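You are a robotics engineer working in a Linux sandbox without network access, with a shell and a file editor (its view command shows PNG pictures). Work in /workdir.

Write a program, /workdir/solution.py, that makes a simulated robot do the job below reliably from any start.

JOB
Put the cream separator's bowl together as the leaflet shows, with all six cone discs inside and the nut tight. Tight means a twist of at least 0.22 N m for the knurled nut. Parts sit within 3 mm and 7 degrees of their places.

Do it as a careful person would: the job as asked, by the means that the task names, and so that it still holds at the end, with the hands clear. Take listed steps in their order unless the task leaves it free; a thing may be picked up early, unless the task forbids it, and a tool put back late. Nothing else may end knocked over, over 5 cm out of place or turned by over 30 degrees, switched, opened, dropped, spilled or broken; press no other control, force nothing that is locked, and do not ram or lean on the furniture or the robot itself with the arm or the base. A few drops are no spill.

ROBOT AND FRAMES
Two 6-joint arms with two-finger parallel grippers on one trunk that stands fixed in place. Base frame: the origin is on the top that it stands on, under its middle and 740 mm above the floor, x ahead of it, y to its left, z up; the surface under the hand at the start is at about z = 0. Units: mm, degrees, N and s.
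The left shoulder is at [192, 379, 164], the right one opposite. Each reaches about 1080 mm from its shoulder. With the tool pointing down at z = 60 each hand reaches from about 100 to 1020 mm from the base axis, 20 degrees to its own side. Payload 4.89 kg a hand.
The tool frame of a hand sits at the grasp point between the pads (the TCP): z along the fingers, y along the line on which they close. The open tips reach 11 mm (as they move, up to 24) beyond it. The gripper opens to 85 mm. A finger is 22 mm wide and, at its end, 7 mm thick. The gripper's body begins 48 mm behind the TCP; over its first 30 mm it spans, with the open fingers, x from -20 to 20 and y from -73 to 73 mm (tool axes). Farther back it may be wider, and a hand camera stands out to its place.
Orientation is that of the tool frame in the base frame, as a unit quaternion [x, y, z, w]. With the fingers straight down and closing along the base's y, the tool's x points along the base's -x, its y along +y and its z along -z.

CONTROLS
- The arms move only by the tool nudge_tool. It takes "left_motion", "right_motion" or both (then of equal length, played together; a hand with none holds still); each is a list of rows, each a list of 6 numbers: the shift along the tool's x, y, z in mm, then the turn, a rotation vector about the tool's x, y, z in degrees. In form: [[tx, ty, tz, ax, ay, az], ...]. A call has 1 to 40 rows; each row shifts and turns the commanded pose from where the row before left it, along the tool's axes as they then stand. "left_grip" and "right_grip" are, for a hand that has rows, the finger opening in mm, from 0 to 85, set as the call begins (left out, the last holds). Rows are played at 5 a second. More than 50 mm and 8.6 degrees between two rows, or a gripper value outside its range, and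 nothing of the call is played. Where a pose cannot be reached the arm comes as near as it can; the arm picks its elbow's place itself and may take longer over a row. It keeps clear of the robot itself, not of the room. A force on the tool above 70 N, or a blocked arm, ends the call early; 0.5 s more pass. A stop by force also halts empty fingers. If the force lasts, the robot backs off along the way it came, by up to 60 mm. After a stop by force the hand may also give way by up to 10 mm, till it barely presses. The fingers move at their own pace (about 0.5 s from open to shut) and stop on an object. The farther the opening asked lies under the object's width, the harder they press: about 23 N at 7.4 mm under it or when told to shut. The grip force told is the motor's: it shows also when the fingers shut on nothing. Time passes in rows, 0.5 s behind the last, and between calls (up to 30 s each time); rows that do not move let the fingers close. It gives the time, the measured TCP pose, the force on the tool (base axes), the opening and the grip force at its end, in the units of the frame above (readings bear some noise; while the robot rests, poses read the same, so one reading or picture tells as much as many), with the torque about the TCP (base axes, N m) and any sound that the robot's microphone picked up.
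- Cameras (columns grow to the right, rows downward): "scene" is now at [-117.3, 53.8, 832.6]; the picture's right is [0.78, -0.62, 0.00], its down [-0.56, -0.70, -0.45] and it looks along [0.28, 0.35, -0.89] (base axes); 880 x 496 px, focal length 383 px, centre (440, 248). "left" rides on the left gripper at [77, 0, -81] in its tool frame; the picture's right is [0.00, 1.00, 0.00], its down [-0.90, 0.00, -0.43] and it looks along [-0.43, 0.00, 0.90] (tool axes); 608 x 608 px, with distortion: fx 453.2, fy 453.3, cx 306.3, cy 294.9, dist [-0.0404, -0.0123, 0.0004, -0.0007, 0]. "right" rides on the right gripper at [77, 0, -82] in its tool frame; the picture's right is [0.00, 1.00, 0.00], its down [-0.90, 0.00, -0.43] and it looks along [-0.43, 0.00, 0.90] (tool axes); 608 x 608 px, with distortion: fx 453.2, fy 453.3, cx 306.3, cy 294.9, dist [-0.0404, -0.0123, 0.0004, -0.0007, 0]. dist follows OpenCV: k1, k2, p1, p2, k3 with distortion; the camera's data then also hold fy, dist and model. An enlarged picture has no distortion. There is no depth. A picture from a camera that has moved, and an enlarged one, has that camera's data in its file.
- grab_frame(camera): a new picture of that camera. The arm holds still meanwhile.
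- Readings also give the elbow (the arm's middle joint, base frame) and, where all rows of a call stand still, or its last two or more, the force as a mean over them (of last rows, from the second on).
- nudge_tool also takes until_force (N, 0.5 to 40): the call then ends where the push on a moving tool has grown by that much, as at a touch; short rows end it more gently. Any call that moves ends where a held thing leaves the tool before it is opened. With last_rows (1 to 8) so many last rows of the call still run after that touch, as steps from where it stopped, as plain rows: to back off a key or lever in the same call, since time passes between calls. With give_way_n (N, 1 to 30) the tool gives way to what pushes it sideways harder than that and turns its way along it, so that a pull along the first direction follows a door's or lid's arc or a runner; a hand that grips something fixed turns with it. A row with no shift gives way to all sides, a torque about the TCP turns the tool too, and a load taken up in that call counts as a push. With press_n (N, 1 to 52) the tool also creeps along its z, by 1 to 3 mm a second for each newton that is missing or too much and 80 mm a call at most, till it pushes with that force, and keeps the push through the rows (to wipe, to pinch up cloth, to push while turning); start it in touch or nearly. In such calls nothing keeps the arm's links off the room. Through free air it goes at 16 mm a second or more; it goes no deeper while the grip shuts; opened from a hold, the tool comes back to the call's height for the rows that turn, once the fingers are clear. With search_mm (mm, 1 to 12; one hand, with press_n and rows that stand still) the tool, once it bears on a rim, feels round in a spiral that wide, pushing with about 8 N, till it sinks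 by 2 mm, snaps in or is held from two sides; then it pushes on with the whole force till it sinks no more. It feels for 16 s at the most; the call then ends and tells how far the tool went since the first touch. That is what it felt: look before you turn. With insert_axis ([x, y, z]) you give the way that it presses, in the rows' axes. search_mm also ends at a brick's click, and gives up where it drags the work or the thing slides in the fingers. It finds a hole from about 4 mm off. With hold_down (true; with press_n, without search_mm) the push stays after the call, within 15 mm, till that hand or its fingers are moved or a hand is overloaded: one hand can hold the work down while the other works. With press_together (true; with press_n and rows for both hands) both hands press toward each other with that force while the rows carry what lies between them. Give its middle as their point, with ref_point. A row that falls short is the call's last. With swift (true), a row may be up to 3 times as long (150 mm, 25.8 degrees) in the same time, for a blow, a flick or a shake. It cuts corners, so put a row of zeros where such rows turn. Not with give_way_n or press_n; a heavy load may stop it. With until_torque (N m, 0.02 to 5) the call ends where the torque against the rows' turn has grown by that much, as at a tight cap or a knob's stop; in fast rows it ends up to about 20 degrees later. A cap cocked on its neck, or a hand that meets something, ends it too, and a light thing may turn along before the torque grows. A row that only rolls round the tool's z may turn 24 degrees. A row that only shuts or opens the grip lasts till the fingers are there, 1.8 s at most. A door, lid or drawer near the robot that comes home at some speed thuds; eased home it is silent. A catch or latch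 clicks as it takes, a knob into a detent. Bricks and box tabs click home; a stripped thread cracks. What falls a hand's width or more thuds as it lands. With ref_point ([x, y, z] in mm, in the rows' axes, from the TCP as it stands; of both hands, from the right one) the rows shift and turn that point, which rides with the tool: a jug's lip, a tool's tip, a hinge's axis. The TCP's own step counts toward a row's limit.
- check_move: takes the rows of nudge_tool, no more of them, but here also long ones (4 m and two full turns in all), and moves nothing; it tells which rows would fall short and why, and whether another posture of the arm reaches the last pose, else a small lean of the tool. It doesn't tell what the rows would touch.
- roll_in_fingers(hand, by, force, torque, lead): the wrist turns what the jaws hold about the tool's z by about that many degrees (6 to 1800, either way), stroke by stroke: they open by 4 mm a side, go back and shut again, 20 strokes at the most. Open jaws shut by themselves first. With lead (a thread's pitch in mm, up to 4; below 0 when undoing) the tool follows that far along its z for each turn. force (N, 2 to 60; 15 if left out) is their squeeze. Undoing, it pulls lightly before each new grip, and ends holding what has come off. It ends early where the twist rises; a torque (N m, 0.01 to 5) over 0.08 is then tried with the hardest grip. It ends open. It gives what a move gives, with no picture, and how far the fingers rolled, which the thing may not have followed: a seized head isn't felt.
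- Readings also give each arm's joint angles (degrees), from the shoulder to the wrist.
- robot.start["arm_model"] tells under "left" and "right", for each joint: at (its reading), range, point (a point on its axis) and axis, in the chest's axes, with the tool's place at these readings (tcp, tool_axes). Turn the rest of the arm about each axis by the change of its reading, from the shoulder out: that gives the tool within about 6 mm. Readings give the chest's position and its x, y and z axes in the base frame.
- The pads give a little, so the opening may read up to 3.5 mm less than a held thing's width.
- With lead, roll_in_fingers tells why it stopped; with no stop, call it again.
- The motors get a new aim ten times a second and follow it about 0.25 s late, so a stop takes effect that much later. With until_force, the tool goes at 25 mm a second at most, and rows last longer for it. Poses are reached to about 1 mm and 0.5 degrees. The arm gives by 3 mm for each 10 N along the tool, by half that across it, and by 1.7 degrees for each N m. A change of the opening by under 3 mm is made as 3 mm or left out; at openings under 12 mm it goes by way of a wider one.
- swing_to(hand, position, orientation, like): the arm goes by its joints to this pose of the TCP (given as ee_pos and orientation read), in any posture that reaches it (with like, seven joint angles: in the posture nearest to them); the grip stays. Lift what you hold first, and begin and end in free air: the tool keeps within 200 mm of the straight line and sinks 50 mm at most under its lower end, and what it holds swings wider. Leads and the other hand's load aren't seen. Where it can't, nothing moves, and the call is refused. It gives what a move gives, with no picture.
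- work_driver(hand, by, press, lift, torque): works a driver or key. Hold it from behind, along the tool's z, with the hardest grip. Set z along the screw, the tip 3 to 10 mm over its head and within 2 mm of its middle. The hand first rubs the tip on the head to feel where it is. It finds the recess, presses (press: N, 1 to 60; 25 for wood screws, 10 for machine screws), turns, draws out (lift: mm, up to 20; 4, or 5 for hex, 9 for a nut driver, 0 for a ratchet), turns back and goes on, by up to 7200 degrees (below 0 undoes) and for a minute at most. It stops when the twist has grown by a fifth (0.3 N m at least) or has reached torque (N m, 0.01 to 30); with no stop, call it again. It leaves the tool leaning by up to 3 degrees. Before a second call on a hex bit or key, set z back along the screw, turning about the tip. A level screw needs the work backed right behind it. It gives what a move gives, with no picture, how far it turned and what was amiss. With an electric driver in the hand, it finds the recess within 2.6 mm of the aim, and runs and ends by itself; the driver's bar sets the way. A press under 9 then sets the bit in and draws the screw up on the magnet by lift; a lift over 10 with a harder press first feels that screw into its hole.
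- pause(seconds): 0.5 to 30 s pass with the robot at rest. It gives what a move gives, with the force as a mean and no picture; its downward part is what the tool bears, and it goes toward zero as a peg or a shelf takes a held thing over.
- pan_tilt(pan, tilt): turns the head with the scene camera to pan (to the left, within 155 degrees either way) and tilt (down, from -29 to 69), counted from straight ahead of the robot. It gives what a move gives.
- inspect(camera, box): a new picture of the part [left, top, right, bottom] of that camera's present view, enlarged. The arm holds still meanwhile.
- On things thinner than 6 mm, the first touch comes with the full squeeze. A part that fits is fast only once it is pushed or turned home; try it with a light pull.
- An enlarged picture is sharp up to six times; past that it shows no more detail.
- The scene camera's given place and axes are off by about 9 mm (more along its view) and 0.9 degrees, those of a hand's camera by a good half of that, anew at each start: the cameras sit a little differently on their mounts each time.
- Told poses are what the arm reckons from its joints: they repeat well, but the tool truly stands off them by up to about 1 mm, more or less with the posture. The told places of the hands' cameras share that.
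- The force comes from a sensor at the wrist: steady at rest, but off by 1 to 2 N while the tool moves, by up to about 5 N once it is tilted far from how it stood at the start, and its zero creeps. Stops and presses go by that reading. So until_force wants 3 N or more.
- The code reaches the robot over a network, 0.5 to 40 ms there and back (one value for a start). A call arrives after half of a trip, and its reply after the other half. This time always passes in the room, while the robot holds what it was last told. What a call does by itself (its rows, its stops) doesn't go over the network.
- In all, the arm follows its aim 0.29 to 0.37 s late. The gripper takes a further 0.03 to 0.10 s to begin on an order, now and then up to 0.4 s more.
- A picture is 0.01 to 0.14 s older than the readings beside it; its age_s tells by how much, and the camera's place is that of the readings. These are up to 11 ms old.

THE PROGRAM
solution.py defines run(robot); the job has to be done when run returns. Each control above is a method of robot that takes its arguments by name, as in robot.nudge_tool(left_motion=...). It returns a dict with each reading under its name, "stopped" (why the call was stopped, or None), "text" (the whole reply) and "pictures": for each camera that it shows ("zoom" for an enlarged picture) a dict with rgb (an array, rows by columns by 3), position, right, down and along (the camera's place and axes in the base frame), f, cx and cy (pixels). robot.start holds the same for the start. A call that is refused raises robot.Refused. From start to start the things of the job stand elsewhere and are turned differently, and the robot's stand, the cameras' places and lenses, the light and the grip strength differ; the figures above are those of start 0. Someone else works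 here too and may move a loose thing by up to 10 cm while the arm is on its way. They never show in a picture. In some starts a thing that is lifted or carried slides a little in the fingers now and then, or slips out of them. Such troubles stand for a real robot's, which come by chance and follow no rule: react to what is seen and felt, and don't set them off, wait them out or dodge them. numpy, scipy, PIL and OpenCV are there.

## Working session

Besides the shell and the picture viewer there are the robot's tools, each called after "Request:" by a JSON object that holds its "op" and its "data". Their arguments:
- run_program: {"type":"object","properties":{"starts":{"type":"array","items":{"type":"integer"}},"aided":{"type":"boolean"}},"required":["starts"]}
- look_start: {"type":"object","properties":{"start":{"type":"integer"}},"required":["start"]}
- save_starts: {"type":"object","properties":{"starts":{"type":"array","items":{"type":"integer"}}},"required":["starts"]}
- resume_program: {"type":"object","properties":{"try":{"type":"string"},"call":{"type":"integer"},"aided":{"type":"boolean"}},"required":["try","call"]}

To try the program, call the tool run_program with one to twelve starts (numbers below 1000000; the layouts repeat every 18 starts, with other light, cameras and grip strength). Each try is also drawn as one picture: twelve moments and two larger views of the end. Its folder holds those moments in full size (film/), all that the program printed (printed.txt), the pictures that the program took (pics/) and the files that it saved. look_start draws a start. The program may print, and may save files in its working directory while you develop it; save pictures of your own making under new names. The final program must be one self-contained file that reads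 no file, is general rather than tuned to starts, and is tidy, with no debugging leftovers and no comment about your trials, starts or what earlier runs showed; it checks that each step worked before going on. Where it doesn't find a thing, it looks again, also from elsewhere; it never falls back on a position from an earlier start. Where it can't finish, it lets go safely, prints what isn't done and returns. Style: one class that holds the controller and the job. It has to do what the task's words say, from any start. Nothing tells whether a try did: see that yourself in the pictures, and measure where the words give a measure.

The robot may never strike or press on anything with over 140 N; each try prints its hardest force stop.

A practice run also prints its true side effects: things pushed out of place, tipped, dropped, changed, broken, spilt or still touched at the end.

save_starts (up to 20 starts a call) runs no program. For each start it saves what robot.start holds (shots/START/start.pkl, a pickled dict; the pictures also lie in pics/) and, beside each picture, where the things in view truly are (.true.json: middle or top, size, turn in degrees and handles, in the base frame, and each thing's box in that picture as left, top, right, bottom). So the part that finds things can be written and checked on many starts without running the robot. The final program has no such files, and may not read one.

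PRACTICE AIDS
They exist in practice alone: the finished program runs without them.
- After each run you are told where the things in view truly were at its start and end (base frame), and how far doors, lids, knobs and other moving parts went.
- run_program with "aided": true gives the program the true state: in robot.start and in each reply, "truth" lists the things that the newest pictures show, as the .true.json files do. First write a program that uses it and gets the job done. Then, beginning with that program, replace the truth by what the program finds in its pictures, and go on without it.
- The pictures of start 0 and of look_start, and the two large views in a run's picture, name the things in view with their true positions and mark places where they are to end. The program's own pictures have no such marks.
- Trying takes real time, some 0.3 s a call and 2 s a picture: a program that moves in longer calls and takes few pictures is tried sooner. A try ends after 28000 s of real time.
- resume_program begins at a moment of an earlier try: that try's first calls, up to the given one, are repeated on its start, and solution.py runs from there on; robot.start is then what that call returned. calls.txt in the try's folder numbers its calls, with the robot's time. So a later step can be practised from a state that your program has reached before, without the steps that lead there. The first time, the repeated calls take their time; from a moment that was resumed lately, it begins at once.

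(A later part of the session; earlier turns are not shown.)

```bash
cd /workdir && cat src/p3_arm.py; cat surv.py; python3 surv.py runs/035_start323
```

```text
# ------------------------------------------------------------------------------------------------------ the arms

HANDS = ('right', 'left')
SIDE = {'right': 1.0, 'left': -1.0}
OTHER = {'right': 'left', 'left': 'right'}
SHOULDER = {hand: np.array([60.0, -420.0 * SIDE[hand], 164.0]) for hand in HANDS}
UPPER_ARM, FOREARM, WRIST_OFFSET, WRIST_LINK, HAND_LENGTH = 425.0, 392.0, 134.0, 100.0, 242.0
JOINT_LOW = np.array([-166.0, -90.0, 14.0, -60.0, 30.0, -168.0])
JOINT_HIGH = np.array([166.0, 105.0, 158.0, 265.0, 150.0, 168.0])
JOINT_LEVER = np.array([9.0, 9.0, 7.0, 4.0, 4.0, 1.5])   # about how many mm the hand goes for a degree
CAMERA_MOUNT = frame((77, 0, -81.4), (0, -25.5, 0)) @ frame(turn=(0, 0, 90))
FROM_BELOW = 97.0   # the tilt from which the tool comes at a part from its foot's side, and takes it by the rim

# What the robot keeps its arms off: standing cylinders (x, y, radius, top), and spheres up the head's mast.
MAST_FOOT = [(0, 0, 60, 45), (0, 0, 42, 125)]
MAST = np.vstack([np.linspace((0, 0, 110, 24), (-160, 0, 800, 22), 28), [(-140, 0, 830, 90)]])
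COLUMN = {hand: [(*SHOULDER[hand][:2], radius, top) for radius, top in ((106, 60), (81, 200), (62, 235))]
          for hand in HANDS}
BODY = MAST_FOOT + COLUMN['right'] + COLUMN['left']

# Where the groups begin in the list of an arm's spheres.
FOREARM_FROM, WRIST_FROM, HAND_FROM, FINGERS_FROM = 16, 24, 38, 42


def pointing_down(position, yaw, tilt=0.0):
    """A tool pose whose camera looks toward the azimuth yaw; tilt leans the camera over the fingertips."""
    return upright(position, yaw) @ frame(turn=(0, 180 + tilt, 0))


def solve_mount(tools, sightings):
    """A camera's pose on its hand, from where it saw one point of the bench top at each of the tool's poses.
    Also gives that point and the mean error."""
    def errors(unknown):
        mount = CAMERA_MOUNT @ frame(unknown[:3], unknown[3:6])
        misses = np.array([apply(inverse(tool @ mount), unknown[6:]) for tool in tools]) - sightings
        return misses - 0.6 * unit(sightings) * (misses * unit(sightings)).sum(axis=1, keepdims=True)

    prior = np.r_[np.full(3, 0.05), np.full(3, 0.5), 0, 0, 3.0]
    guess = np.r_[np.zeros(6), apply(tools[0] @ CAMERA_MOUNT, sightings[0])]
    unknown = least_squares(lambda unknown: np.r_[errors(unknown).ravel(), prior * unknown], guess).x
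    return CAMERA_MOUNT @ frame(unknown[:3], unknown[3:6]), unknown[6:], np.linalg.norm(errors(unknown), axis=1).mean()


def width_at(part, tilt):
    return 2 * part.radius if abs(tilt) > FROM_BELOW else part.width


def regrips_needed(part, tilt):
    """How often a part that is taken at this tilt has to be set down and taken anew before it can be stood upright."""
    return 1 * (abs(tilt) > FROM_BELOW) + (abs(tilt) > part.lying + 57)


def grip_on(part, yaw, tilt):
    """The tool's pose in the frame of a part that it holds. Tilted fingers take it near their lower corner."""
    if abs(tilt) > FROM_BELOW:
        by_the_rim = altered(part, hold=(0, 0, part.height - 1), depth=7, width=width_at(part, tilt))
        return turned_over(part, np.eye(4)) @ grip_on(by_the_rim, yaw, wrap(tilt - 180))
    shift = ((11 - part.depth) * np.clip(tilt / 45, -1, 1), 0, part.depth - tip_reach(part.width))
    return upright((0, 0, 0), yaw) @ pointing_down(part.hold, 0, tilt) @ frame(shift)


def tilt_of(tool):
    """How far a tool leans its camera over the fingertips."""
    return np.degrees(np.arctan2(tool[2, 0], -tool[2, 2]))


def lowest_tip(tool, opening):
    """The height of the fingertips' lowest corner."""
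    return apply(tool, grid([-11, 11], [-opening / 2 - 7, opening / 2 + 7], [tip_reach(opening)]))[:, 2].min()


def linkage(hand, joints):
    """The joints' places and axes and the tool's poses, for rows of six joint angles."""
    swing, lift, bend, pitch, roll, spin = np.radians(np.atleast_2d(joints)).T[:, :, None]
    out = heading(np.degrees(SIDE[hand] * swing[:, 0]))
    inward = SIDE[hand] * np.cross(UP, out)
    elbow = SHOULDER[hand] + UPPER_ARM * (np.sin(lift) * out + np.cos(lift) * UP)
    wrist = elbow + FOREARM * (np.sin(lift + bend) * out + np.cos(lift + bend) * UP)
    droop = lift + bend - pitch
    link = np.cos(droop) * out - np.sin(droop) * UP
    z = np.cos(roll) * inward - np.sin(roll) * (np.sin(droop) * out + np.cos(droop) * UP)
    x = -np.cos(spin) * link - SIDE[hand] * np.sin(spin) * np.cross(z, link)
    knuckle = wrist + WRIST_OFFSET * inward + WRIST_LINK * link
    tool = np.tile(np.eye(4), (len(out), 1, 1))
    tool[:, :3] = np.stack([x, np.cross(z, x), z, knuckle + HAND_LENGTH * z], axis=-1)
    return Record(inward=inward, elbow=elbow, wrist=wrist, link=link, knuckle=knuckle, tool=tool,
                  reach=((knuckle - SHOULDER[hand]) * out).sum(axis=1))


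def joints_for(hand, tool):
    """The elbow-up joint angles that reach a tool pose, or NaNs."""
    x, y, z, position = tool[:3].T
    knuckle = position - HAND_LENGTH * z - SHOULDER[hand]
    with np.errstate(invalid='ignore'):
        swing = SIDE[hand] * np.arctan2(knuckle[1], knuckle[0]) - np.arcsin(WRIST_OFFSET / np.hypot(*knuckle[:2]))
        out = heading(np.degrees(SIDE[hand] * swing))
        inward = SIDE[hand] * np.cross(UP, out)
        link = unit(SIDE[hand] * np.cross(z, inward))
        wrist = knuckle - WRIST_LINK * link
        ahead, above = wrist @ out, wrist[2]
        bend = np.arccos((ahead ** 2 + above ** 2 - UPPER_ARM ** 2 - FOREARM ** 2) / (2 * UPPER_ARM * FOREARM))
        lift = np.arctan2(ahead, above) - np.arctan2(FOREARM * np.sin(bend), UPPER_ARM + FOREARM * np.cos(bend))
        pitch = lift + bend - np.arctan2(-link[2], link @ out)
        spin = SIDE[hand] * np.arctan2(y @ link, -x @ link)
        return np.degrees([wrap(swing, 2 * np.pi), lift, bend, pitch, np.arccos(z @ inward), spin])


def spin_of(hand, tool):
    """How far the wrist is rolled from its middle at a tool pose, clockwise as seen from behind the tool."""
    return SIDE[hand] * joints_for(hand, tool)[5]


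def within_limits(joints):
    return np.all((joints > JOINT_LOW) & (joints < JOINT_HIGH), axis=-1)


def postures_between(start, end, stride=14.0):
    """Joint angles along the straight way between two postures, about a stride of the hand apart."""
    return np.linspace(start, end, 2 + int(np.linalg.norm((end - start) * JOINT_LEVER) / stride))


def stations_of(hand):
    """Postures to travel by and to wait in: with the hand down over the bench, or drawn up over its column."""
    places = np.random.default_rng(0).uniform((-280, -420, 170), (700, 700, 400), (950, 3))
    down = [joints_for(hand, pointing_down(place, 0)) for place in places if np.hypot(*place[:2]) < 720]
    drawn_up = [(swing, lift, bend, lift + bend, 90, 0) for swing in range(-160, 161, 16)
                for lift, bend in ((-12, 30), (-30, 90))]
    stations = np.vstack([down, drawn_up]) * [1, 1, 1, 1, 1, 0]
    return stations[within_limits(stations) & (stations[:, 1] > -35)]


def postures_near(hand, tool, random):
    """Postures with the tool shifted and turned from a pose, at about the same height."""
    changes = random.uniform((-260, -260, 10, -100), (260, 260, 30, 100), (150, 4))
    return [joints_for(hand, upright(tool[:3, 3] + change[:3], change[3]) @ frame(-tool[:3, 3]) @ tool)
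            for change in changes]


def hand_spheres(opening, load=()):
    """Spheres (x, y, z, radius) in the tool frame: camera and side box, then palm, fingers and the load's."""
    half, tip = opening / 2, tip_reach(opening)
    fingers = [(x, side * y, z, radius) for side in (-1, 1) for x, y, z, radius in (
        (-6, half + 3, tip - 5, 7), (6, half + 3, tip - 5, 7), (0, half + 7, tip - 22, 14),
        (0, half + 10, tip - 44, 19), (0, 30 + half / 2, -66, 23))]
    return np.array([(80, 0, -92, 27), (52, 0, -104, 18), (-39, 0, -80, 23), (-39, 0, -105, 23), (0, 0, -76, 32),
                     *fingers, *load], float)


def arm_spheres(hand, joints, on_hand):
    """Centres (a row of them for each row of joint angles) and radii of spheres that enclose an arm with room."""
    arm = linkage(hand, joints)
    shoulder, inward, z = SHOULDER[hand], arm.inward, arm.tool[:, :3, 2]
    outer_wrist = arm.wrist + WRIST_OFFSET * inward
    links = [(shoulder + 110 * inward, shoulder + 160 * inward, 2, 68),
             (shoulder + 138 * inward, arm.elbow + 138 * inward, 10, 62),
             (arm.elbow + 160 * inward, arm.elbow + 10 * inward, 4, 70),
             (0.9 * arm.elbow + 0.1 * arm.wrist + 7 * inward, arm.wrist + 7 * inward, 8, 54),
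             (arm.wrist - 25 * inward, outer_wrist, 5, 52),
             (outer_wrist - 25 * arm.link, arm.knuckle, 4, 52),
             (arm.knuckle - 25 * z, arm.knuckle + 135 * z, 5, 48)]
    centres = [np.linspace(start, end, count, axis=1) for start, end, count, _ in links]
    centres.append(apply_each(arm.tool, on_hand[:, :3]))
    radii = [np.full(count, radius) for _, _, count, radius in links] + [on_hand[:, 3]]
    return np.concatenate(centres, axis=1), np.concatenate(radii)


def gap_to_spheres(centres, others, radii):
    flat = centres.reshape(-1, 3)
    gaps = [(cdist(some, others) - radii).min(axis=1) for some in np.array_split(flat, 1 + len(flat) // 500)]
    return np.concatenate(gaps).reshape(centres.shape[:-1])


def gap_to_cylinders(centres, cylinders):
    cylinders = np.array(cylinders, float).reshape(-1, 4)
    flat = centres.reshape(-1, 3)
    beside, above = cdist(flat[:, :2], cylinders[:, :2]) - cylinders[:, 2], flat[:, 2:] - cylinders[:, 3]
    gaps = np.hypot(beside.clip(0), above.clip(0)) + np.maximum(beside, above).clip(None, 0)
    return gaps.min(axis=1, initial=1e3).reshape(centres.shape[:-1])


def gap_to_itself(centres, radii):
    """For each sphere of the wrist and hand, the gap to the links that it can fold against."""
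    gaps = np.full(centres.shape[:2], 1e3)
    for first, links in ((WRIST_FROM + 9, slice(0, FOREARM_FROM - 4)), (HAND_FROM, slice(0, WRIST_FROM))):
        between = np.linalg.norm(centres[:, first:, None] - centres[:, None, links], axis=3) - radii[links] - 24
        gaps[:, first:] = between.min(axis=2)
    return gaps


def gap_to_wall(centres, side):
    """The gap to a wall, to the shelf that it may carry and, for wrist and hand, to that shelf's brackets."""
    out, height = side.offset - centres @ side.normal, centres[..., 2]
    brackets = 0.57 * out - 0.82 * (height - 540)
    brackets[:, :WRIST_FROM] = 1e3
    return np.minimum(out - 45, np.maximum(out - 260, np.minimum(705 - height, brackets)))


def rows_between(start, end, twist):
    """Rows for nudge_tool that take the tool along the straight line between two poses."""
    change = inverse(start) @ end
    turn = turn_of(change)
    count = int(np.ceil(max(np.linalg.norm(change[:3, 3]) / 47, np.linalg.norm(turn) / twist, 1e-3)))
    return [[*(frame(turn=-turn * index / count)[:3, :3] @ change[:3, 3] / count).tolist(), *(turn / count).tolist()]
            for index in range(count)]


# survey from a real run's first pictures, against the truth
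import sys,pickle,glob,os
exec(compile(''.join(open(f'/workdir/src/{f}.py').read() for f in ('p1_geo','p2_vision','p2b_room','p3_arm','p4_job')),'bowl','exec'))
from off import pic,metas,sheet
np.set_printoptions(precision=1,suppress=True,linewidth=200)
LAY=pickle.load(open('/workdir/layouts.pkl','rb'))
class Rb:
    class Refused(Exception): pass
    def __init__(s,run):
        s.n=int(run.split('start')[1]);s.start=pickle.load(open(f'/workdir/shots/{s.n}/start.pkl','rb'));s.run=run;s.k=0
    def pan_tilt(s,pan,tilt): return {'head pan, tilt':(pan,tilt)}
    def grab_frame(s,camera): s.k+=1;return {'pictures':{'scene':pic(s.run,s.k)}}
def surveyed(run):
    c=BowlAssembler(Rb(run));c.survey();return c
if __name__=='__main__':
  for run in sys.argv[1:]:
    run=os.path.basename(run)
    if not os.path.exists(f"shots/{run.split('start')[1]}"): continue
    c=surveyed(run);t=[t for t in LAY[c.robot.n%18] if t['name']=='leaflet'][0]
    print(run,'L',c.robot.n%18,'leaflet err',c.leaflet[:2,3]-t['centre'][:2],'dyaw %.1f'%wrap(yaw_of(c.leaflet)-t['yaw'],180),[(round(float(np.degrees(np.arctan2(s.normal[1],s.normal[0])))),round(float(s.offset)),int(s.wall)) for s in c.sides],flush=True)
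035_start323 L 17 leaflet err [-12.  -4.] dyaw 1.7 [(40, 1091, 1), (130, 353, 0), (-140, 294, 0), (-50, 430, 0)]
```

```bash
cd /workdir && sed -n 1,480p src/p4_job.py
```

```text
# ------------------------------------------------------------------------------------------------------- the job

HEAD_POSES = ((-20, 52), (60, 52), (20, 63))
TILE = np.array([266, 150])   # the part of the head's view that is enlarged at a time
SURE = 0.62                   # the score from which a match counts as a part
LIKELY = 0.55                 # the same for a part that may lie any way up
CARRY = 126.0                 # the height of a held part's foot over the spindle's foot
STAND_OFF = 57.0              # how far past the spindle the hand goes, so that its camera sees both spindle and load
PALM_LIMIT = 58.0             # the lowest TCP at which the palm clears the spindle
BOSS_LIMIT = 51.0             # the lowest TCP at which the fingers that hold the ring clear the base's boss
THREAD_TOP = 102.3            # the height of the nut's foot where it meets the thread
PITCH = 2.0                   # of the spindle's thread
TIGHT = 0.26                  # N m, with room for the sensor's noise over the 0.22 that are asked
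MOST_TROUBLES = 12            # how often one step is tried
GIVE = 0.3                    # mm that the arm gives for each newton along the tool


class BowlAssembler:
    """The controller and the job. A step that goes wrong raises RuntimeError, and is then tried again."""

    def __init__(self, robot):
        self.robot = robot
        self.reading = robot.start
        self.aim = {hand: self.tool(hand) for hand in HANDS}
        self.grip = {hand: 85.0 for hand in HANDS}
        self.stations = {hand: stations_of(hand) for hand in HANDS}
        self.mounts = {}        # the calibrated pose of a hand's camera in its tool frame
        self.hand = 'right'     # the hand at work
        self.load = None        # what that hand holds, with its pose in the tool frame
        self.things = []        # what stands on the bench, the bowl included
        self.fixtures = []      # cylinders round the stands that parts have left
        self.sides, self.leaflet, self.head_views = [], None, []
        self.placed = 0         # how many parts have been put on the base
        self.done = 0           # how many of them have been checked in their seats
        self.lost_at = None     # where a thing was last seen that is now looked for
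        self.mirages = []       # things that were seen from afar and then not from near by
        self.nut_foot = None    # the nut's height on the thread
        self.bowl_moves = 0
        self.troubles = 0       # how often the present step has gone wrong
        self.random = np.random.default_rng(0)

    # ----- readings and moves

    def call(self, control, **arguments):
        try:
            reply = getattr(self.robot, control)(**arguments)
        except self.robot.Refused as refusal:
            raise RuntimeError(f'{control} was refused: {refusal}') from refusal
        self.reading = {**self.reading, **reply}
        return reply

    def tool(self, hand):
        pose = frame(self.reading[f'{hand}_ee_pos'])
        pose[:3, :3] = Rotation.from_quat(self.reading[f'{hand}_orientation']).as_matrix()
        return pose

    def joints(self, hand):
        return np.delete(self.reading[f'{hand}_joint angles'], 2)

    def opening(self, hand):
        return self.reading[f'{hand}_gripper_width']

    def nudge(self, hand, poses, twist=8.0, **options):
        """Takes the tool through the poses, and gives the reason if it was stopped on the way."""
        rows = [row for leg in zip([self.aim[hand], *poses], poses) for row in rows_between(*leg, twist)]
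        stopped = None
        while rows and not stopped:
            motion = {f'{hand}_motion': rows[:40], f'{hand}_grip': self.grip[hand]}
            stopped, rows = self.call('nudge_tool', **motion, **options)['stopped'], rows[40:]
        self.aim[hand] = self.tool(hand) if stopped else poses[-1]
        if 'press_n' in options:
            pressed = self.tool(hand)[2, 3] - GIVE * self.reading[f'{hand}_force'][2]
            self.aim[hand] = raised(self.aim[hand], pressed - self.aim[hand][2, 3])
        self.check_hold()
        return stopped

    def check_hold(self):
        """Notices a lost load. One that was lost over the bowl is first looked for on the spindle."""
        if self.load and self.opening(self.hand) < self.load.width - 5:
            part, self.lost_at, self.load = self.load.part, self.tool(self.hand) @ self.load.pose, None
            if self.bowl and part is STEPS[self.done][0] and apart(self.lost_at, self.bowl.pose) < 45:
                self.count_placed(self.done + 1)
            raise RuntimeError(f'the {part.name} slipped out of the fingers')

    def move(self, hand, *poses):
        """Goes through free air by the poses and comes to rest at the last. What it misses by corrects the aim."""
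        goal = poses[-1]
        for _ in range(3):
            stopped = self.nudge(hand, [*poses, goal])
            if stopped:
                raise RuntimeError(f'the {hand} hand was {stopped}')
            miss = inverse(goal) @ self.tool(hand)
            if np.linalg.norm(miss[:3, 3]) < 1.5 and np.linalg.norm(turn_of(miss)) < 1.5:
                self.aim[hand] = goal @ frame(0.3 * miss[:3, 3], 0.3 * turn_of(miss))
                return
            self.aim[hand], poses = self.tool(hand), ()
            if np.linalg.norm(miss[:3, 3]) > 15:
                break
        raise RuntimeError(f'the {hand} hand fell short')

    def lower(self, hand, pose):
        """Goes gently to a pose or till the tool meets something, and gives how far above the pose it ended."""
        self.nudge(hand, [pose], until_force=5)
        return self.tool(hand)[2, 3] - pose[2, 3]

    def set_fingers(self, hand, opening):
        self.grip[hand] = float(opening)
        self.nudge(hand, [self.aim[hand]] * 2)

    # ----- the room as the arms meet it

    def carries(self, hand):
        return bool(self.load) and hand == self.hand

    def on_hand(self, hand):
        load = spheres_round(self.load.part, self.load.pose) if self.carries(hand) else ()
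        return hand_spheres(self.opening(hand), load)

    def spheres(self, *hands):
        """Centres and radii of the spheres round these arms as they stand."""
        arms = [arm_spheres(hand, self.joints(hand), self.on_hand(hand)) for hand in hands]
        return np.vstack([centres[0] for centres, _ in arms]), np.concatenate([radii for _, radii in arms])

    def cylinders(self, but_for=None):
        standing = [cylinder for thing in self.things if thing is not but_for
                    for cylinder in cylinders_round(thing.part, thing.pose) + stand_under(thing.part, thing.pose)]
        return np.array(standing + self.fixtures).reshape(-1, 4)

    def gaps(self, hand, joints, on_hand, target=None):
        """For each posture and sphere of an arm, the room that is left; the other arm is taken to make way.
        On their way the fingers keep above all parts. At a target thing the margins are small, the fingers may touch
        it, and after trouble they may feel their way closer to what is around it, the more so where that is low."""
        centres, radii = arm_spheres(hand, joints, on_hand)
        parts = np.minimum(gap_to_cylinders(centres, self.cylinders()), centres[..., 2]) - 20
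        leaflet = gap_to_leaflet(centres, self.leaflet) - 32
        if target is None:
            parts[:, FINGERS_FROM:] = np.minimum(parts[:, FINGERS_FROM:], centres[:, FINGERS_FROM:, 2] - 108)
        else:
            others = self.cylinders(but_for=target)
            others = others[others[:, 3] > heights_of(target.part, target.pose)[0] + 5]
            others[others[:, 3] < 15, 2] -= 3 * self.troubles
            parts[:, FOREARM_FROM:] += 16
            margin = max(2 - 3 * self.troubles, -4)
            parts[:, FINGERS_FROM:] = gap_to_cylinders(centres[:, FINGERS_FROM:], others) - margin
            slack = 6 * np.clip(self.troubles - 1, 0, 3)
            leaflet[:, HAND_FROM:] += slack
            leaflet[:, FINGERS_FROM:] += 1.5 * slack
        column = gap_to_cylinders(centres, COLUMN[hand]) - 25
        column[:, :WRIST_FROM - 4] = 1e3
        body = np.minimum(gap_to_spheres(centres, MAST[:, :3], MAST[:, 3]),
                          gap_to_cylinders(centres, MAST_FOOT + COLUMN[OTHER[hand]])) - 6
        walls = [gap_to_wall(centres, side) for side in self.sides if side.wall]
        return np.min([parts, column, body, leaflet, gap_to_itself(centres, radii), *walls], axis=0) - radii

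    def rate(self, hand, options, on_hand, target=None):
        """How good each list of tool poses is for a hand: roomy and near, or -inf where one isn't clear.
        After repeated trouble the ratings are shuffled a little, so that other ways get their turn."""
        joints = np.array([[joints_for(hand, tool) for tool in tools] for tools in options])
        valid = within_limits(joints).all(axis=1)
        room = np.full(len(options), -1.0)
        if valid.any():
            room[valid] = self.gaps(hand, joints[valid].reshape(-1, 6), on_hand, target).reshape(valid.sum(), -1).min(1)
        way = np.linalg.norm((joints[:, 0] - self.joints(hand)) * JOINT_LEVER, axis=1)
        shuffle = np.random.default_rng(self.troubles).uniform(-20, 20, len(options)) * (self.troubles > 1)
        return np.where(room > 0, np.minimum(room, 25) - way / 60 + shuffle, -np.inf)

    def on_bench(self, points, margin):
        return np.all([points @ side.normal < side.offset - margin for side in self.sides], axis=0)

    def usable(self, hand, stations):
        """Those of the postures that are clear, with the hand well over the bench or high up."""
        stations = stations[within_limits(stations)]
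        places = linkage(hand, stations).tool[:, :3, 3]
        stations = stations[self.on_bench(places, 195 - places[:, 2] / 2) | (places[:, 2] > 450)]
        return stations[self.gaps(hand, stations, self.on_hand(hand)).min(axis=1) > 0]

    # ----- planning

    def plan(self, hand, goal, shun_other):
        """Postures that lead an arm to the goal, or None. Where an end is cramped, it only may not get more so.
        A load is kept low, so that it would not fall far."""
        on_hand, other = self.on_hand(hand), self.spheres(OTHER[hand])

        def room(joints):
            gaps = self.gaps(hand, joints, on_hand)
            centres, radii = arm_spheres(hand, joints, on_hand)
            return np.minimum(gaps, gap_to_spheres(centres, *other) - radii - 15) if shun_other else gaps

        def clear(first, second):
            return (room(postures_between(nodes[first], nodes[second])) >= least).all()

        nodes = np.array([self.joints(hand), goal])
        least = room(nodes).min(axis=0).clip(None, 0) - 2
        if clear(0, 1):
            return nodes
        stations, ends = self.stations[hand].copy(), linkage(hand, nodes).tool
        stations[:, 5] = np.interp(self.random.uniform(-0.5, 1.5, len(stations)), (0, 1), nodes[:, 5])
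        stations[::4, 5] = self.random.uniform(-160, 160, len(stations[::4]))
        if self.carries(hand):
            stations = np.vstack([stations, *(postures_near(hand, tool, self.random) for tool in ends)])
        lifted = [joints_for(hand, raised(tool, rise)) for tool in ends for rise in (20, 50, 90, 160)]
        stations = np.vstack([self.usable(hand, stations), *filter(within_limits, lifted)])
        nodes = np.vstack([nodes, stations[(room(stations) >= least).all(axis=1)]])
        high = (linkage(hand, nodes).tool[:, 2, 3] - ends[:, 2, 3].max() - 30).clip(0) * self.carries(hand)
        costs = cdist(nodes * JOINT_LEVER, nodes * JOINT_LEVER) ** 1.5 * (1 + (high + high[:, None]) / 20)
        checked = set()
        for _ in range(1200):
            before = dijkstra(costs, indices=1, return_predecessors=True)[1]
            path = [0]
            while path[-1] not in (1, -9999):
                path.append(before[path[-1]])
            if path[-1] != 1:
                return None
            for leg in sorted(set(zip(path, path[1:])) - checked):
                checked.add(leg)
                if not clear(*leg):
                    costs[leg] = costs[leg[::-1]] = 0
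            if all(costs[leg] for leg in zip(path, path[1:])):
                corners = [0]
                while corners[-1] != 1:
                    corners.append(next(node for node in path[::-1] if clear(corners[-1], node)))
                return nodes[corners]
        return None

    def follow(self, hand, corners, ending=()):
        """Takes an arm along planned postures; the poses of an ending stand in for the last of them."""
        poses = []
        for start, end in zip(corners, corners[1:]):
            if linkage(hand, postures_between(start, end)).reach.min() > 90:
                tools = linkage(hand, postures_between(start, end, 40.0)).tool
                poses += [*tools[1:], tools[-1]]
                continue
            if poses:
                self.move(hand, *poses)
            self.swing(hand, postures_between(start, end, 110.0)[1:])
            poses = [self.aim[hand]]
        self.move(hand, *poses[:-2], *(ending or poses[-1:]))

    def swing(self, hand, postures):
        """Goes joint by joint, which rows cannot do where the wrist passes over the arm's own column."""
        arm = linkage(hand, postures)
        for joints, tool in zip(postures[abs(arm.reach) > 40], arm.tool[abs(arm.reach) > 40]):
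            reply = self.call('swing_to', hand=hand, position=tool[:3, 3].tolist(),
                              orientation=Rotation.from_matrix(tool[:3, :3]).as_quat().tolist(),
                              like=np.insert(joints, 2, 0).tolist())
            self.aim[hand] = self.tool(hand)
            self.check_hold()
            if reply['stopped']:
                raise RuntimeError(f'the {hand} arm was stopped: {reply["stopped"]}')

    def room_from(self, hand, joints, spheres):
        """For each posture of an arm, the gap to these spheres."""
        centres, radii = arm_spheres(hand, joints, self.on_hand(hand))
        return (gap_to_spheres(centres, *spheres) - radii).min(axis=1)

    def park(self, hand, spheres):
        """Takes an arm to wait clear of these spheres, off the work and on its own side; tells whether it got there.
        It stays where it is while the tall spindle, which its shoulder may sweep over, has not been found."""
        if self.bowl is None and not self.load:
            return False
        stations = self.usable(hand, self.stations[hand])
        stations = stations[self.room_from(hand, stations, self.spheres(OTHER[hand])) > 20]
        places, rooms = linkage(hand, stations).tool[:, :3, 3], self.room_from(hand, stations, spheres)
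        off_the_work = cdist(places, [thing.pose[:3, 3] for thing in self.things]).min(axis=1).clip(None, 550)
        way = np.linalg.norm((stations - self.joints(hand)) * JOINT_LEVER, axis=1)
        from_home = np.maximum(SIDE[hand] * places[:, 1], -200) + places[:, 0].clip(0) / 2
        order = np.argsort(way / 20 + from_home - rooms.clip(None, 160) - off_the_work / 3)
        for index in order[rooms[order] > 25][:16:4]:
            path = self.plan(hand, stations[index], shun_other=True)
            if path is not None:
                self.follow(hand, path)
                return True
        return False

    def make_way(self, hand, postures):
        """Sees to it that the other arm is clear of these postures of the hand's arm, and tells whether it is."""
        centres, radii = arm_spheres(hand, postures, self.on_hand(hand))
        other, swept = OTHER[hand], (centres.reshape(-1, 3), np.tile(radii, len(postures)))
        return self.room_from(other, self.joints(other), swept)[0] > 25 or self.park(other, swept)

    def travel(self, hand, tool, onward=(), then=()):
        """Takes a hand to a pose round all that is in the way, and then straight through some more. The other arm
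        also leaves room for the onward poses; if it is shut in, this one first steps back."""
        goals = np.array([joints_for(hand, pose) for pose in (tool, *onward)])
        if not np.isfinite(goals).all():
            raise RuntimeError(f'the {hand} hand cannot reach there')
        for stepped_back in (False, True):
            path = self.plan(hand, goals[0], shun_other=False)
            if path is not None:
                swept = [postures_between(start, end, 50.0) for start, end in zip(path, path[1:])]
                if not self.make_way(hand, np.vstack([*swept, goals])):
                    path = self.plan(hand, goals[0], shun_other=True) if self.make_way(hand, goals) else None
            if path is not None:
                break
            if stepped_back or not self.park(hand, self.spheres(OTHER[hand])):
                raise RuntimeError(f'no clear way for the {hand} hand')
        self.follow(hand, path, [tool, tool, *then] if then else [tool])

    # ----- looking

    def look(self, hand):
        """A view from a hand's camera. It also corrects the places of the things that are known only roughly, though
        it doesn't tell well enough from afar that one has left its stand."""
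        picture = self.call('inspect', camera=hand, box=[0, 0, 608, 608])['pictures']['zoom']
        tool = self.tool(hand)
        view = make_view(picture, tool @ self.mounts.get(hand, CAMERA_MOUNT), tool, self.opening(hand))
        rough = [thing for thing in self.things if thing.score < 1 and in_picture(view, thing.pose[:3, 3], 20)]
        for found in detect(view, {thing.part.name: thing.part for thing in rough}.values())[::-1]:
            for thing in rough:
                if (found.part is thing.part and found.score > SURE and apart(found.pose, thing.pose) < 45
                        and found.pose[2, 3] > min(thing.pose[2, 3], thing.part.rests[0]) - 1):
                    thing.pose, thing.score = found.pose, 1.0 if hand in self.mounts else found.score
        return view

    def way_to_look(self, hand, pose, new_side=False):
        """The tool's pose to look from right above a place, or None. For a new side it is turned, if there is room."""
        place, yaw = pose[:3, 3], yaw_of(self.aim[hand]) + 180
        tilts, turns = grid((0, -20), np.arange(-180, 180, 30)).T
        options = [[pointing_down(place, yaw + turn, tilt) @ frame(-max(190 - place[2], 135) * UP)]
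                   for tilt, turn in zip(tilts, turns)]
        ratings = self.rate(hand, options, self.on_hand(hand))
        ratings -= 15 * (tilts < 0) + 3 * new_side * (60 - abs(turns)).clip(0)
        return options[ratings.argmax()][0] if np.isfinite(ratings.max()) else None

    def look_at(self, hand, pose, new_side=False):
        tool = self.way_to_look(hand, pose, new_side)
        if tool is None:
            raise RuntimeError(f'the {hand} hand has no room to look')
        self.travel(hand, tool)
        return self.look(hand)

    def turn_head(self, pan, tilt):
        if not np.allclose(self.reading['head pan, tilt'], (pan, tilt), atol=1):
            self.call('pan_tilt', pan=pan, tilt=tilt)

    def survey(self):
        """Finds the bench's sides and the leaflet."""
        for pan, tilt in HEAD_POSES:
            self.turn_head(pan, tilt)
            self.head_views.append(make_view(self.call('grab_frame', camera='scene')['pictures']['scene']))
        centres, radii = self.spheres(*HANDS)
        robot = np.vstack([centres, MAST[:-1, :3]]), np.r_[radii, MAST[:-1, 3]]
        self.sides = find_sides(self.head_views, *robot)
        self.leaflet = find_leaflet(self.head_views, *robot)[0]

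    def all_of(self, part):
        return [thing for thing in self.things if thing.part is part]

    def forget(self, thing):
        """Strikes a thing from the list; its stand stays. The ring has only the stand from which it first goes."""
        self.things = [other for other in self.things if other is not thing]
        if thing.part is not RING or not self.fixtures:
            self.fixtures += stand_under(thing.part, thing.pose)

    def lose(self, thing):
        self.forget(thing)
        self.lost_at = thing.pose
        if thing.score < 1:
            self.mirages.append(thing)
        raise RuntimeError(f'the {thing.part.name} is no longer where it was seen')

    @property
    def bowl(self):
        return next(iter(self.all_of(BOWLS[self.placed])), None)

    def count_placed(self, count):
        self.bowl.part, self.placed = BOWLS[count], count

    def expected(self, part):
        """How many of a part should stand on the bench."""
        parts = [BOWLS[self.placed]] + [part for part, _ in STEPS[self.placed:]]
        return sum(other is part for other in parts) - bool(self.load and self.load.part is part)

    def missing(self):
        return [part for part in (BOWLS[self.placed], *PARTS[1:]) if len(self.all_of(part)) < self.expected(part)]

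    def hidden(self, eye, points, hands):
        """Which points the leaflet, the robot's body or these arms hide from an eye."""
        rays = points[:, None] + (eye - points)[:, None] * np.linspace(0, 0.6, 30)[:, None]
        hidden = (gap_to_leaflet(rays, self.leaflet) < 0).any(axis=1)
        if hands:
            centres, radii = self.spheres(*hands)
            columns = [(x, y, top - 50, radius) for hand in HANDS for x, y, radius, top in COLUMN[hand]]
            body = np.vstack([MAST[:-4], columns, np.c_[centres, radii]])
            hidden |= behind_spheres(eye, points, body[:, :3], body[:, 3])
        return hidden

    def could_show(self, view, place):
        """Whether a picture could show a part at this place, rather than the robot or the leaflet's drawings."""
        return (gap_to_leaflet(place, self.leaflet) > 12 and gap_to_cylinders(place[None], BODY)[0] > -15
                and not self.hidden(view.pose[:3, 3], place[None], ())[0])

    def clash(self, first, second):
        """Whether two things are too close to be both real. A coloured part that fell may lie on another one."""
        part = STEPS[self.done][0]
        if self.troubles and part.colour != 'steel' and (first.part is part) != (second.part is part):
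            return False
        return apart(first.pose, second.pose) < 0.75 * (first.part.radius + second.part.radius)

    def keep_best(self, view, found, least):
        """Adds what was found to the things known, keeping the best matches of each kind."""
        for thing in found:
            thing.score -= 0.12 * any(other.part is thing.part and apart(other.pose, thing.pose) < 35
                                      for other in self.mirages)
        found = [thing for thing in found if thing.score > least and self.could_show(view, thing.pose[:3, 3])]
        candidates, self.things = sorted(self.things + found, key=lambda thing: -thing.score), []
        for thing in candidates:
            if len(self.all_of(thing.part)) < self.expected(thing.part) and not any(
                    self.clash(thing, other) for other in self.things):
                self.things.append(thing)

    def take_note(self, view):
        """Notes the parts that a picture shows. After trouble, a missing one may also lie any way up."""
        self.keep_best(view, detect(view, list(filter(self.expected, (BOWLS[self.placed], *PARTS[1:])))), SURE)
        for part in self.missing() if self.troubles else ():
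            alike = [thing.pose for thing in self.things if thing.part.colour == part.colour == 'steel']
            places = [place for place in patches_of(view, part) if self.on_bench(place, -20)
                      and self.could_show(view, place) and all(apart(frame(place), pose) > 30 for pose in alike)]
            self.keep_best(view, [fit_any_way(view, part, place) for place in places[:3]], LIKELY)

    def search(self):
        """Looks with the head, and then with the hands, until every part is accounted for."""
        cells = grid(np.arange(-150, 760, 25), np.arange(-520, 720, 25), [25])
        cells = cells[self.on_bench(cells, -150) & (gap_to_leaflet(cells, self.leaflet) > 0)]
        cells = cells[gap_to_cylinders(cells, BODY) > 0]
        unseen = {'head': np.ones(len(cells)), 'hand': np.ones(len(cells))}
        looks = {'head': 0, 'hand': 0}
        while self.missing():
            if looks['hand'] > 8:
                raise RuntimeError(f'the {self.missing()[0].name} is nowhere to be seen')
            places = [thing.pose[:3, 3] for thing in self.things] or [(250, 0, 0)]
            middle = np.mean(places, axis=0) if self.lost_at is None else self.lost_at[:3, 3] * [1, 1, 0]
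            likely = np.exp(-np.linalg.norm(cells - middle, axis=1) / (220 if self.lost_at is None else 60))
            for thing in self.things:
                likely *= gap_to_cylinders(cells - 25 * UP, cylinders_round(thing.part, thing.pose)) > 8
            gain, head, box, shown = self.best_tile(cells, likely * unseen['head'])
            if gain > 0.12 * likely @ unseen['hand'] and looks['head'] < 9 + 3 * looks['hand']:
                self.turn_head(*head)
                view, eye = make_view(self.call('inspect', camera='scene', box=box)['pictures']['zoom']), 'head'
            else:
                (view, shown), eye = self.look_from_elsewhere(cells, likely * unseen['hand']), 'hand'
            looks[eye] += 1
            unseen['head'][shown] *= 0.01
            unseen['hand'][shown] *= 0.03
            self.take_note(view)
        self.lost_at = None

    def best_tile(self, cells, weights):
        """The part of the head's view that shows the most weight: gain, head pose, box and the cells shown."""
        tiles = []
        for head, view in zip(HEAD_POSES, self.head_views):
            clear = ~self.hidden(view.pose[:3, 3], cells, HANDS)
            corners = grid(*(np.linspace(0, room, 1 + int(room / 20)).round() for room in view.size - TILE))
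            within = project(view, cells) - corners[:, None]
            shown = np.all((within > 26) & (within < TILE - 26), axis=2) & clear
            best = (shown @ weights).argmax()
            box = np.r_[corners[best], corners[best] + TILE].astype(int).tolist()
            tiles.append((shown[best] @ weights, head, box, shown[best]))
        return max(tiles, key=lambda tile: tile[0])

    def look_from_elsewhere(self, cells, weights):
        """Takes a hand's camera to where it sees the most weight, and gives its view and the cells shown.
        While the tall spindle's place is unknown, the arm whose shoulder may sweep over it stays still."""
        hands = sorted(HANDS, key=lambda hand: weights @ (np.linalg.norm(cells - SHOULDER[hand], axis=1) < 300))
        options = []
        for hand in hands if self.bowl else hands[:1]:
            stations = self.usable(hand, self.stations[hand])
            stations[:, 5] = self.random.uniform(-160, 160, len(stations))
            stations = stations[self.gaps(hand, stations, self.on_hand(hand)).min(axis=1) > 0]
            if not self.bowl:
                stations = stations[self.room_from(hand, stations, self.spheres(OTHER[hand])) > 40]
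            for joints, tool in zip(stations, linkage(hand, stations).tool):
                camera = tool @ CAMERA_MOUNT
                x, y, depth = apply(inverse(camera), cells).T
                shown = (abs(x) < 0.5 * depth) & (y > -0.5 * depth) & (y < 0.25 * depth) & (depth < 520)
                shown[shown] = ~self.hidden(camera[:3, 3], cells[shown], [OTHER[hand]])
                way = np.linalg.norm((joints - self.joints(hand)) * JOINT_LEVER)
                options.append((shown @ weights / (1500 + way), hand, tool, shown))
        _, hand, tool, shown = max(options, key=lambda option: option[0])
        self.travel(hand, tool)
```

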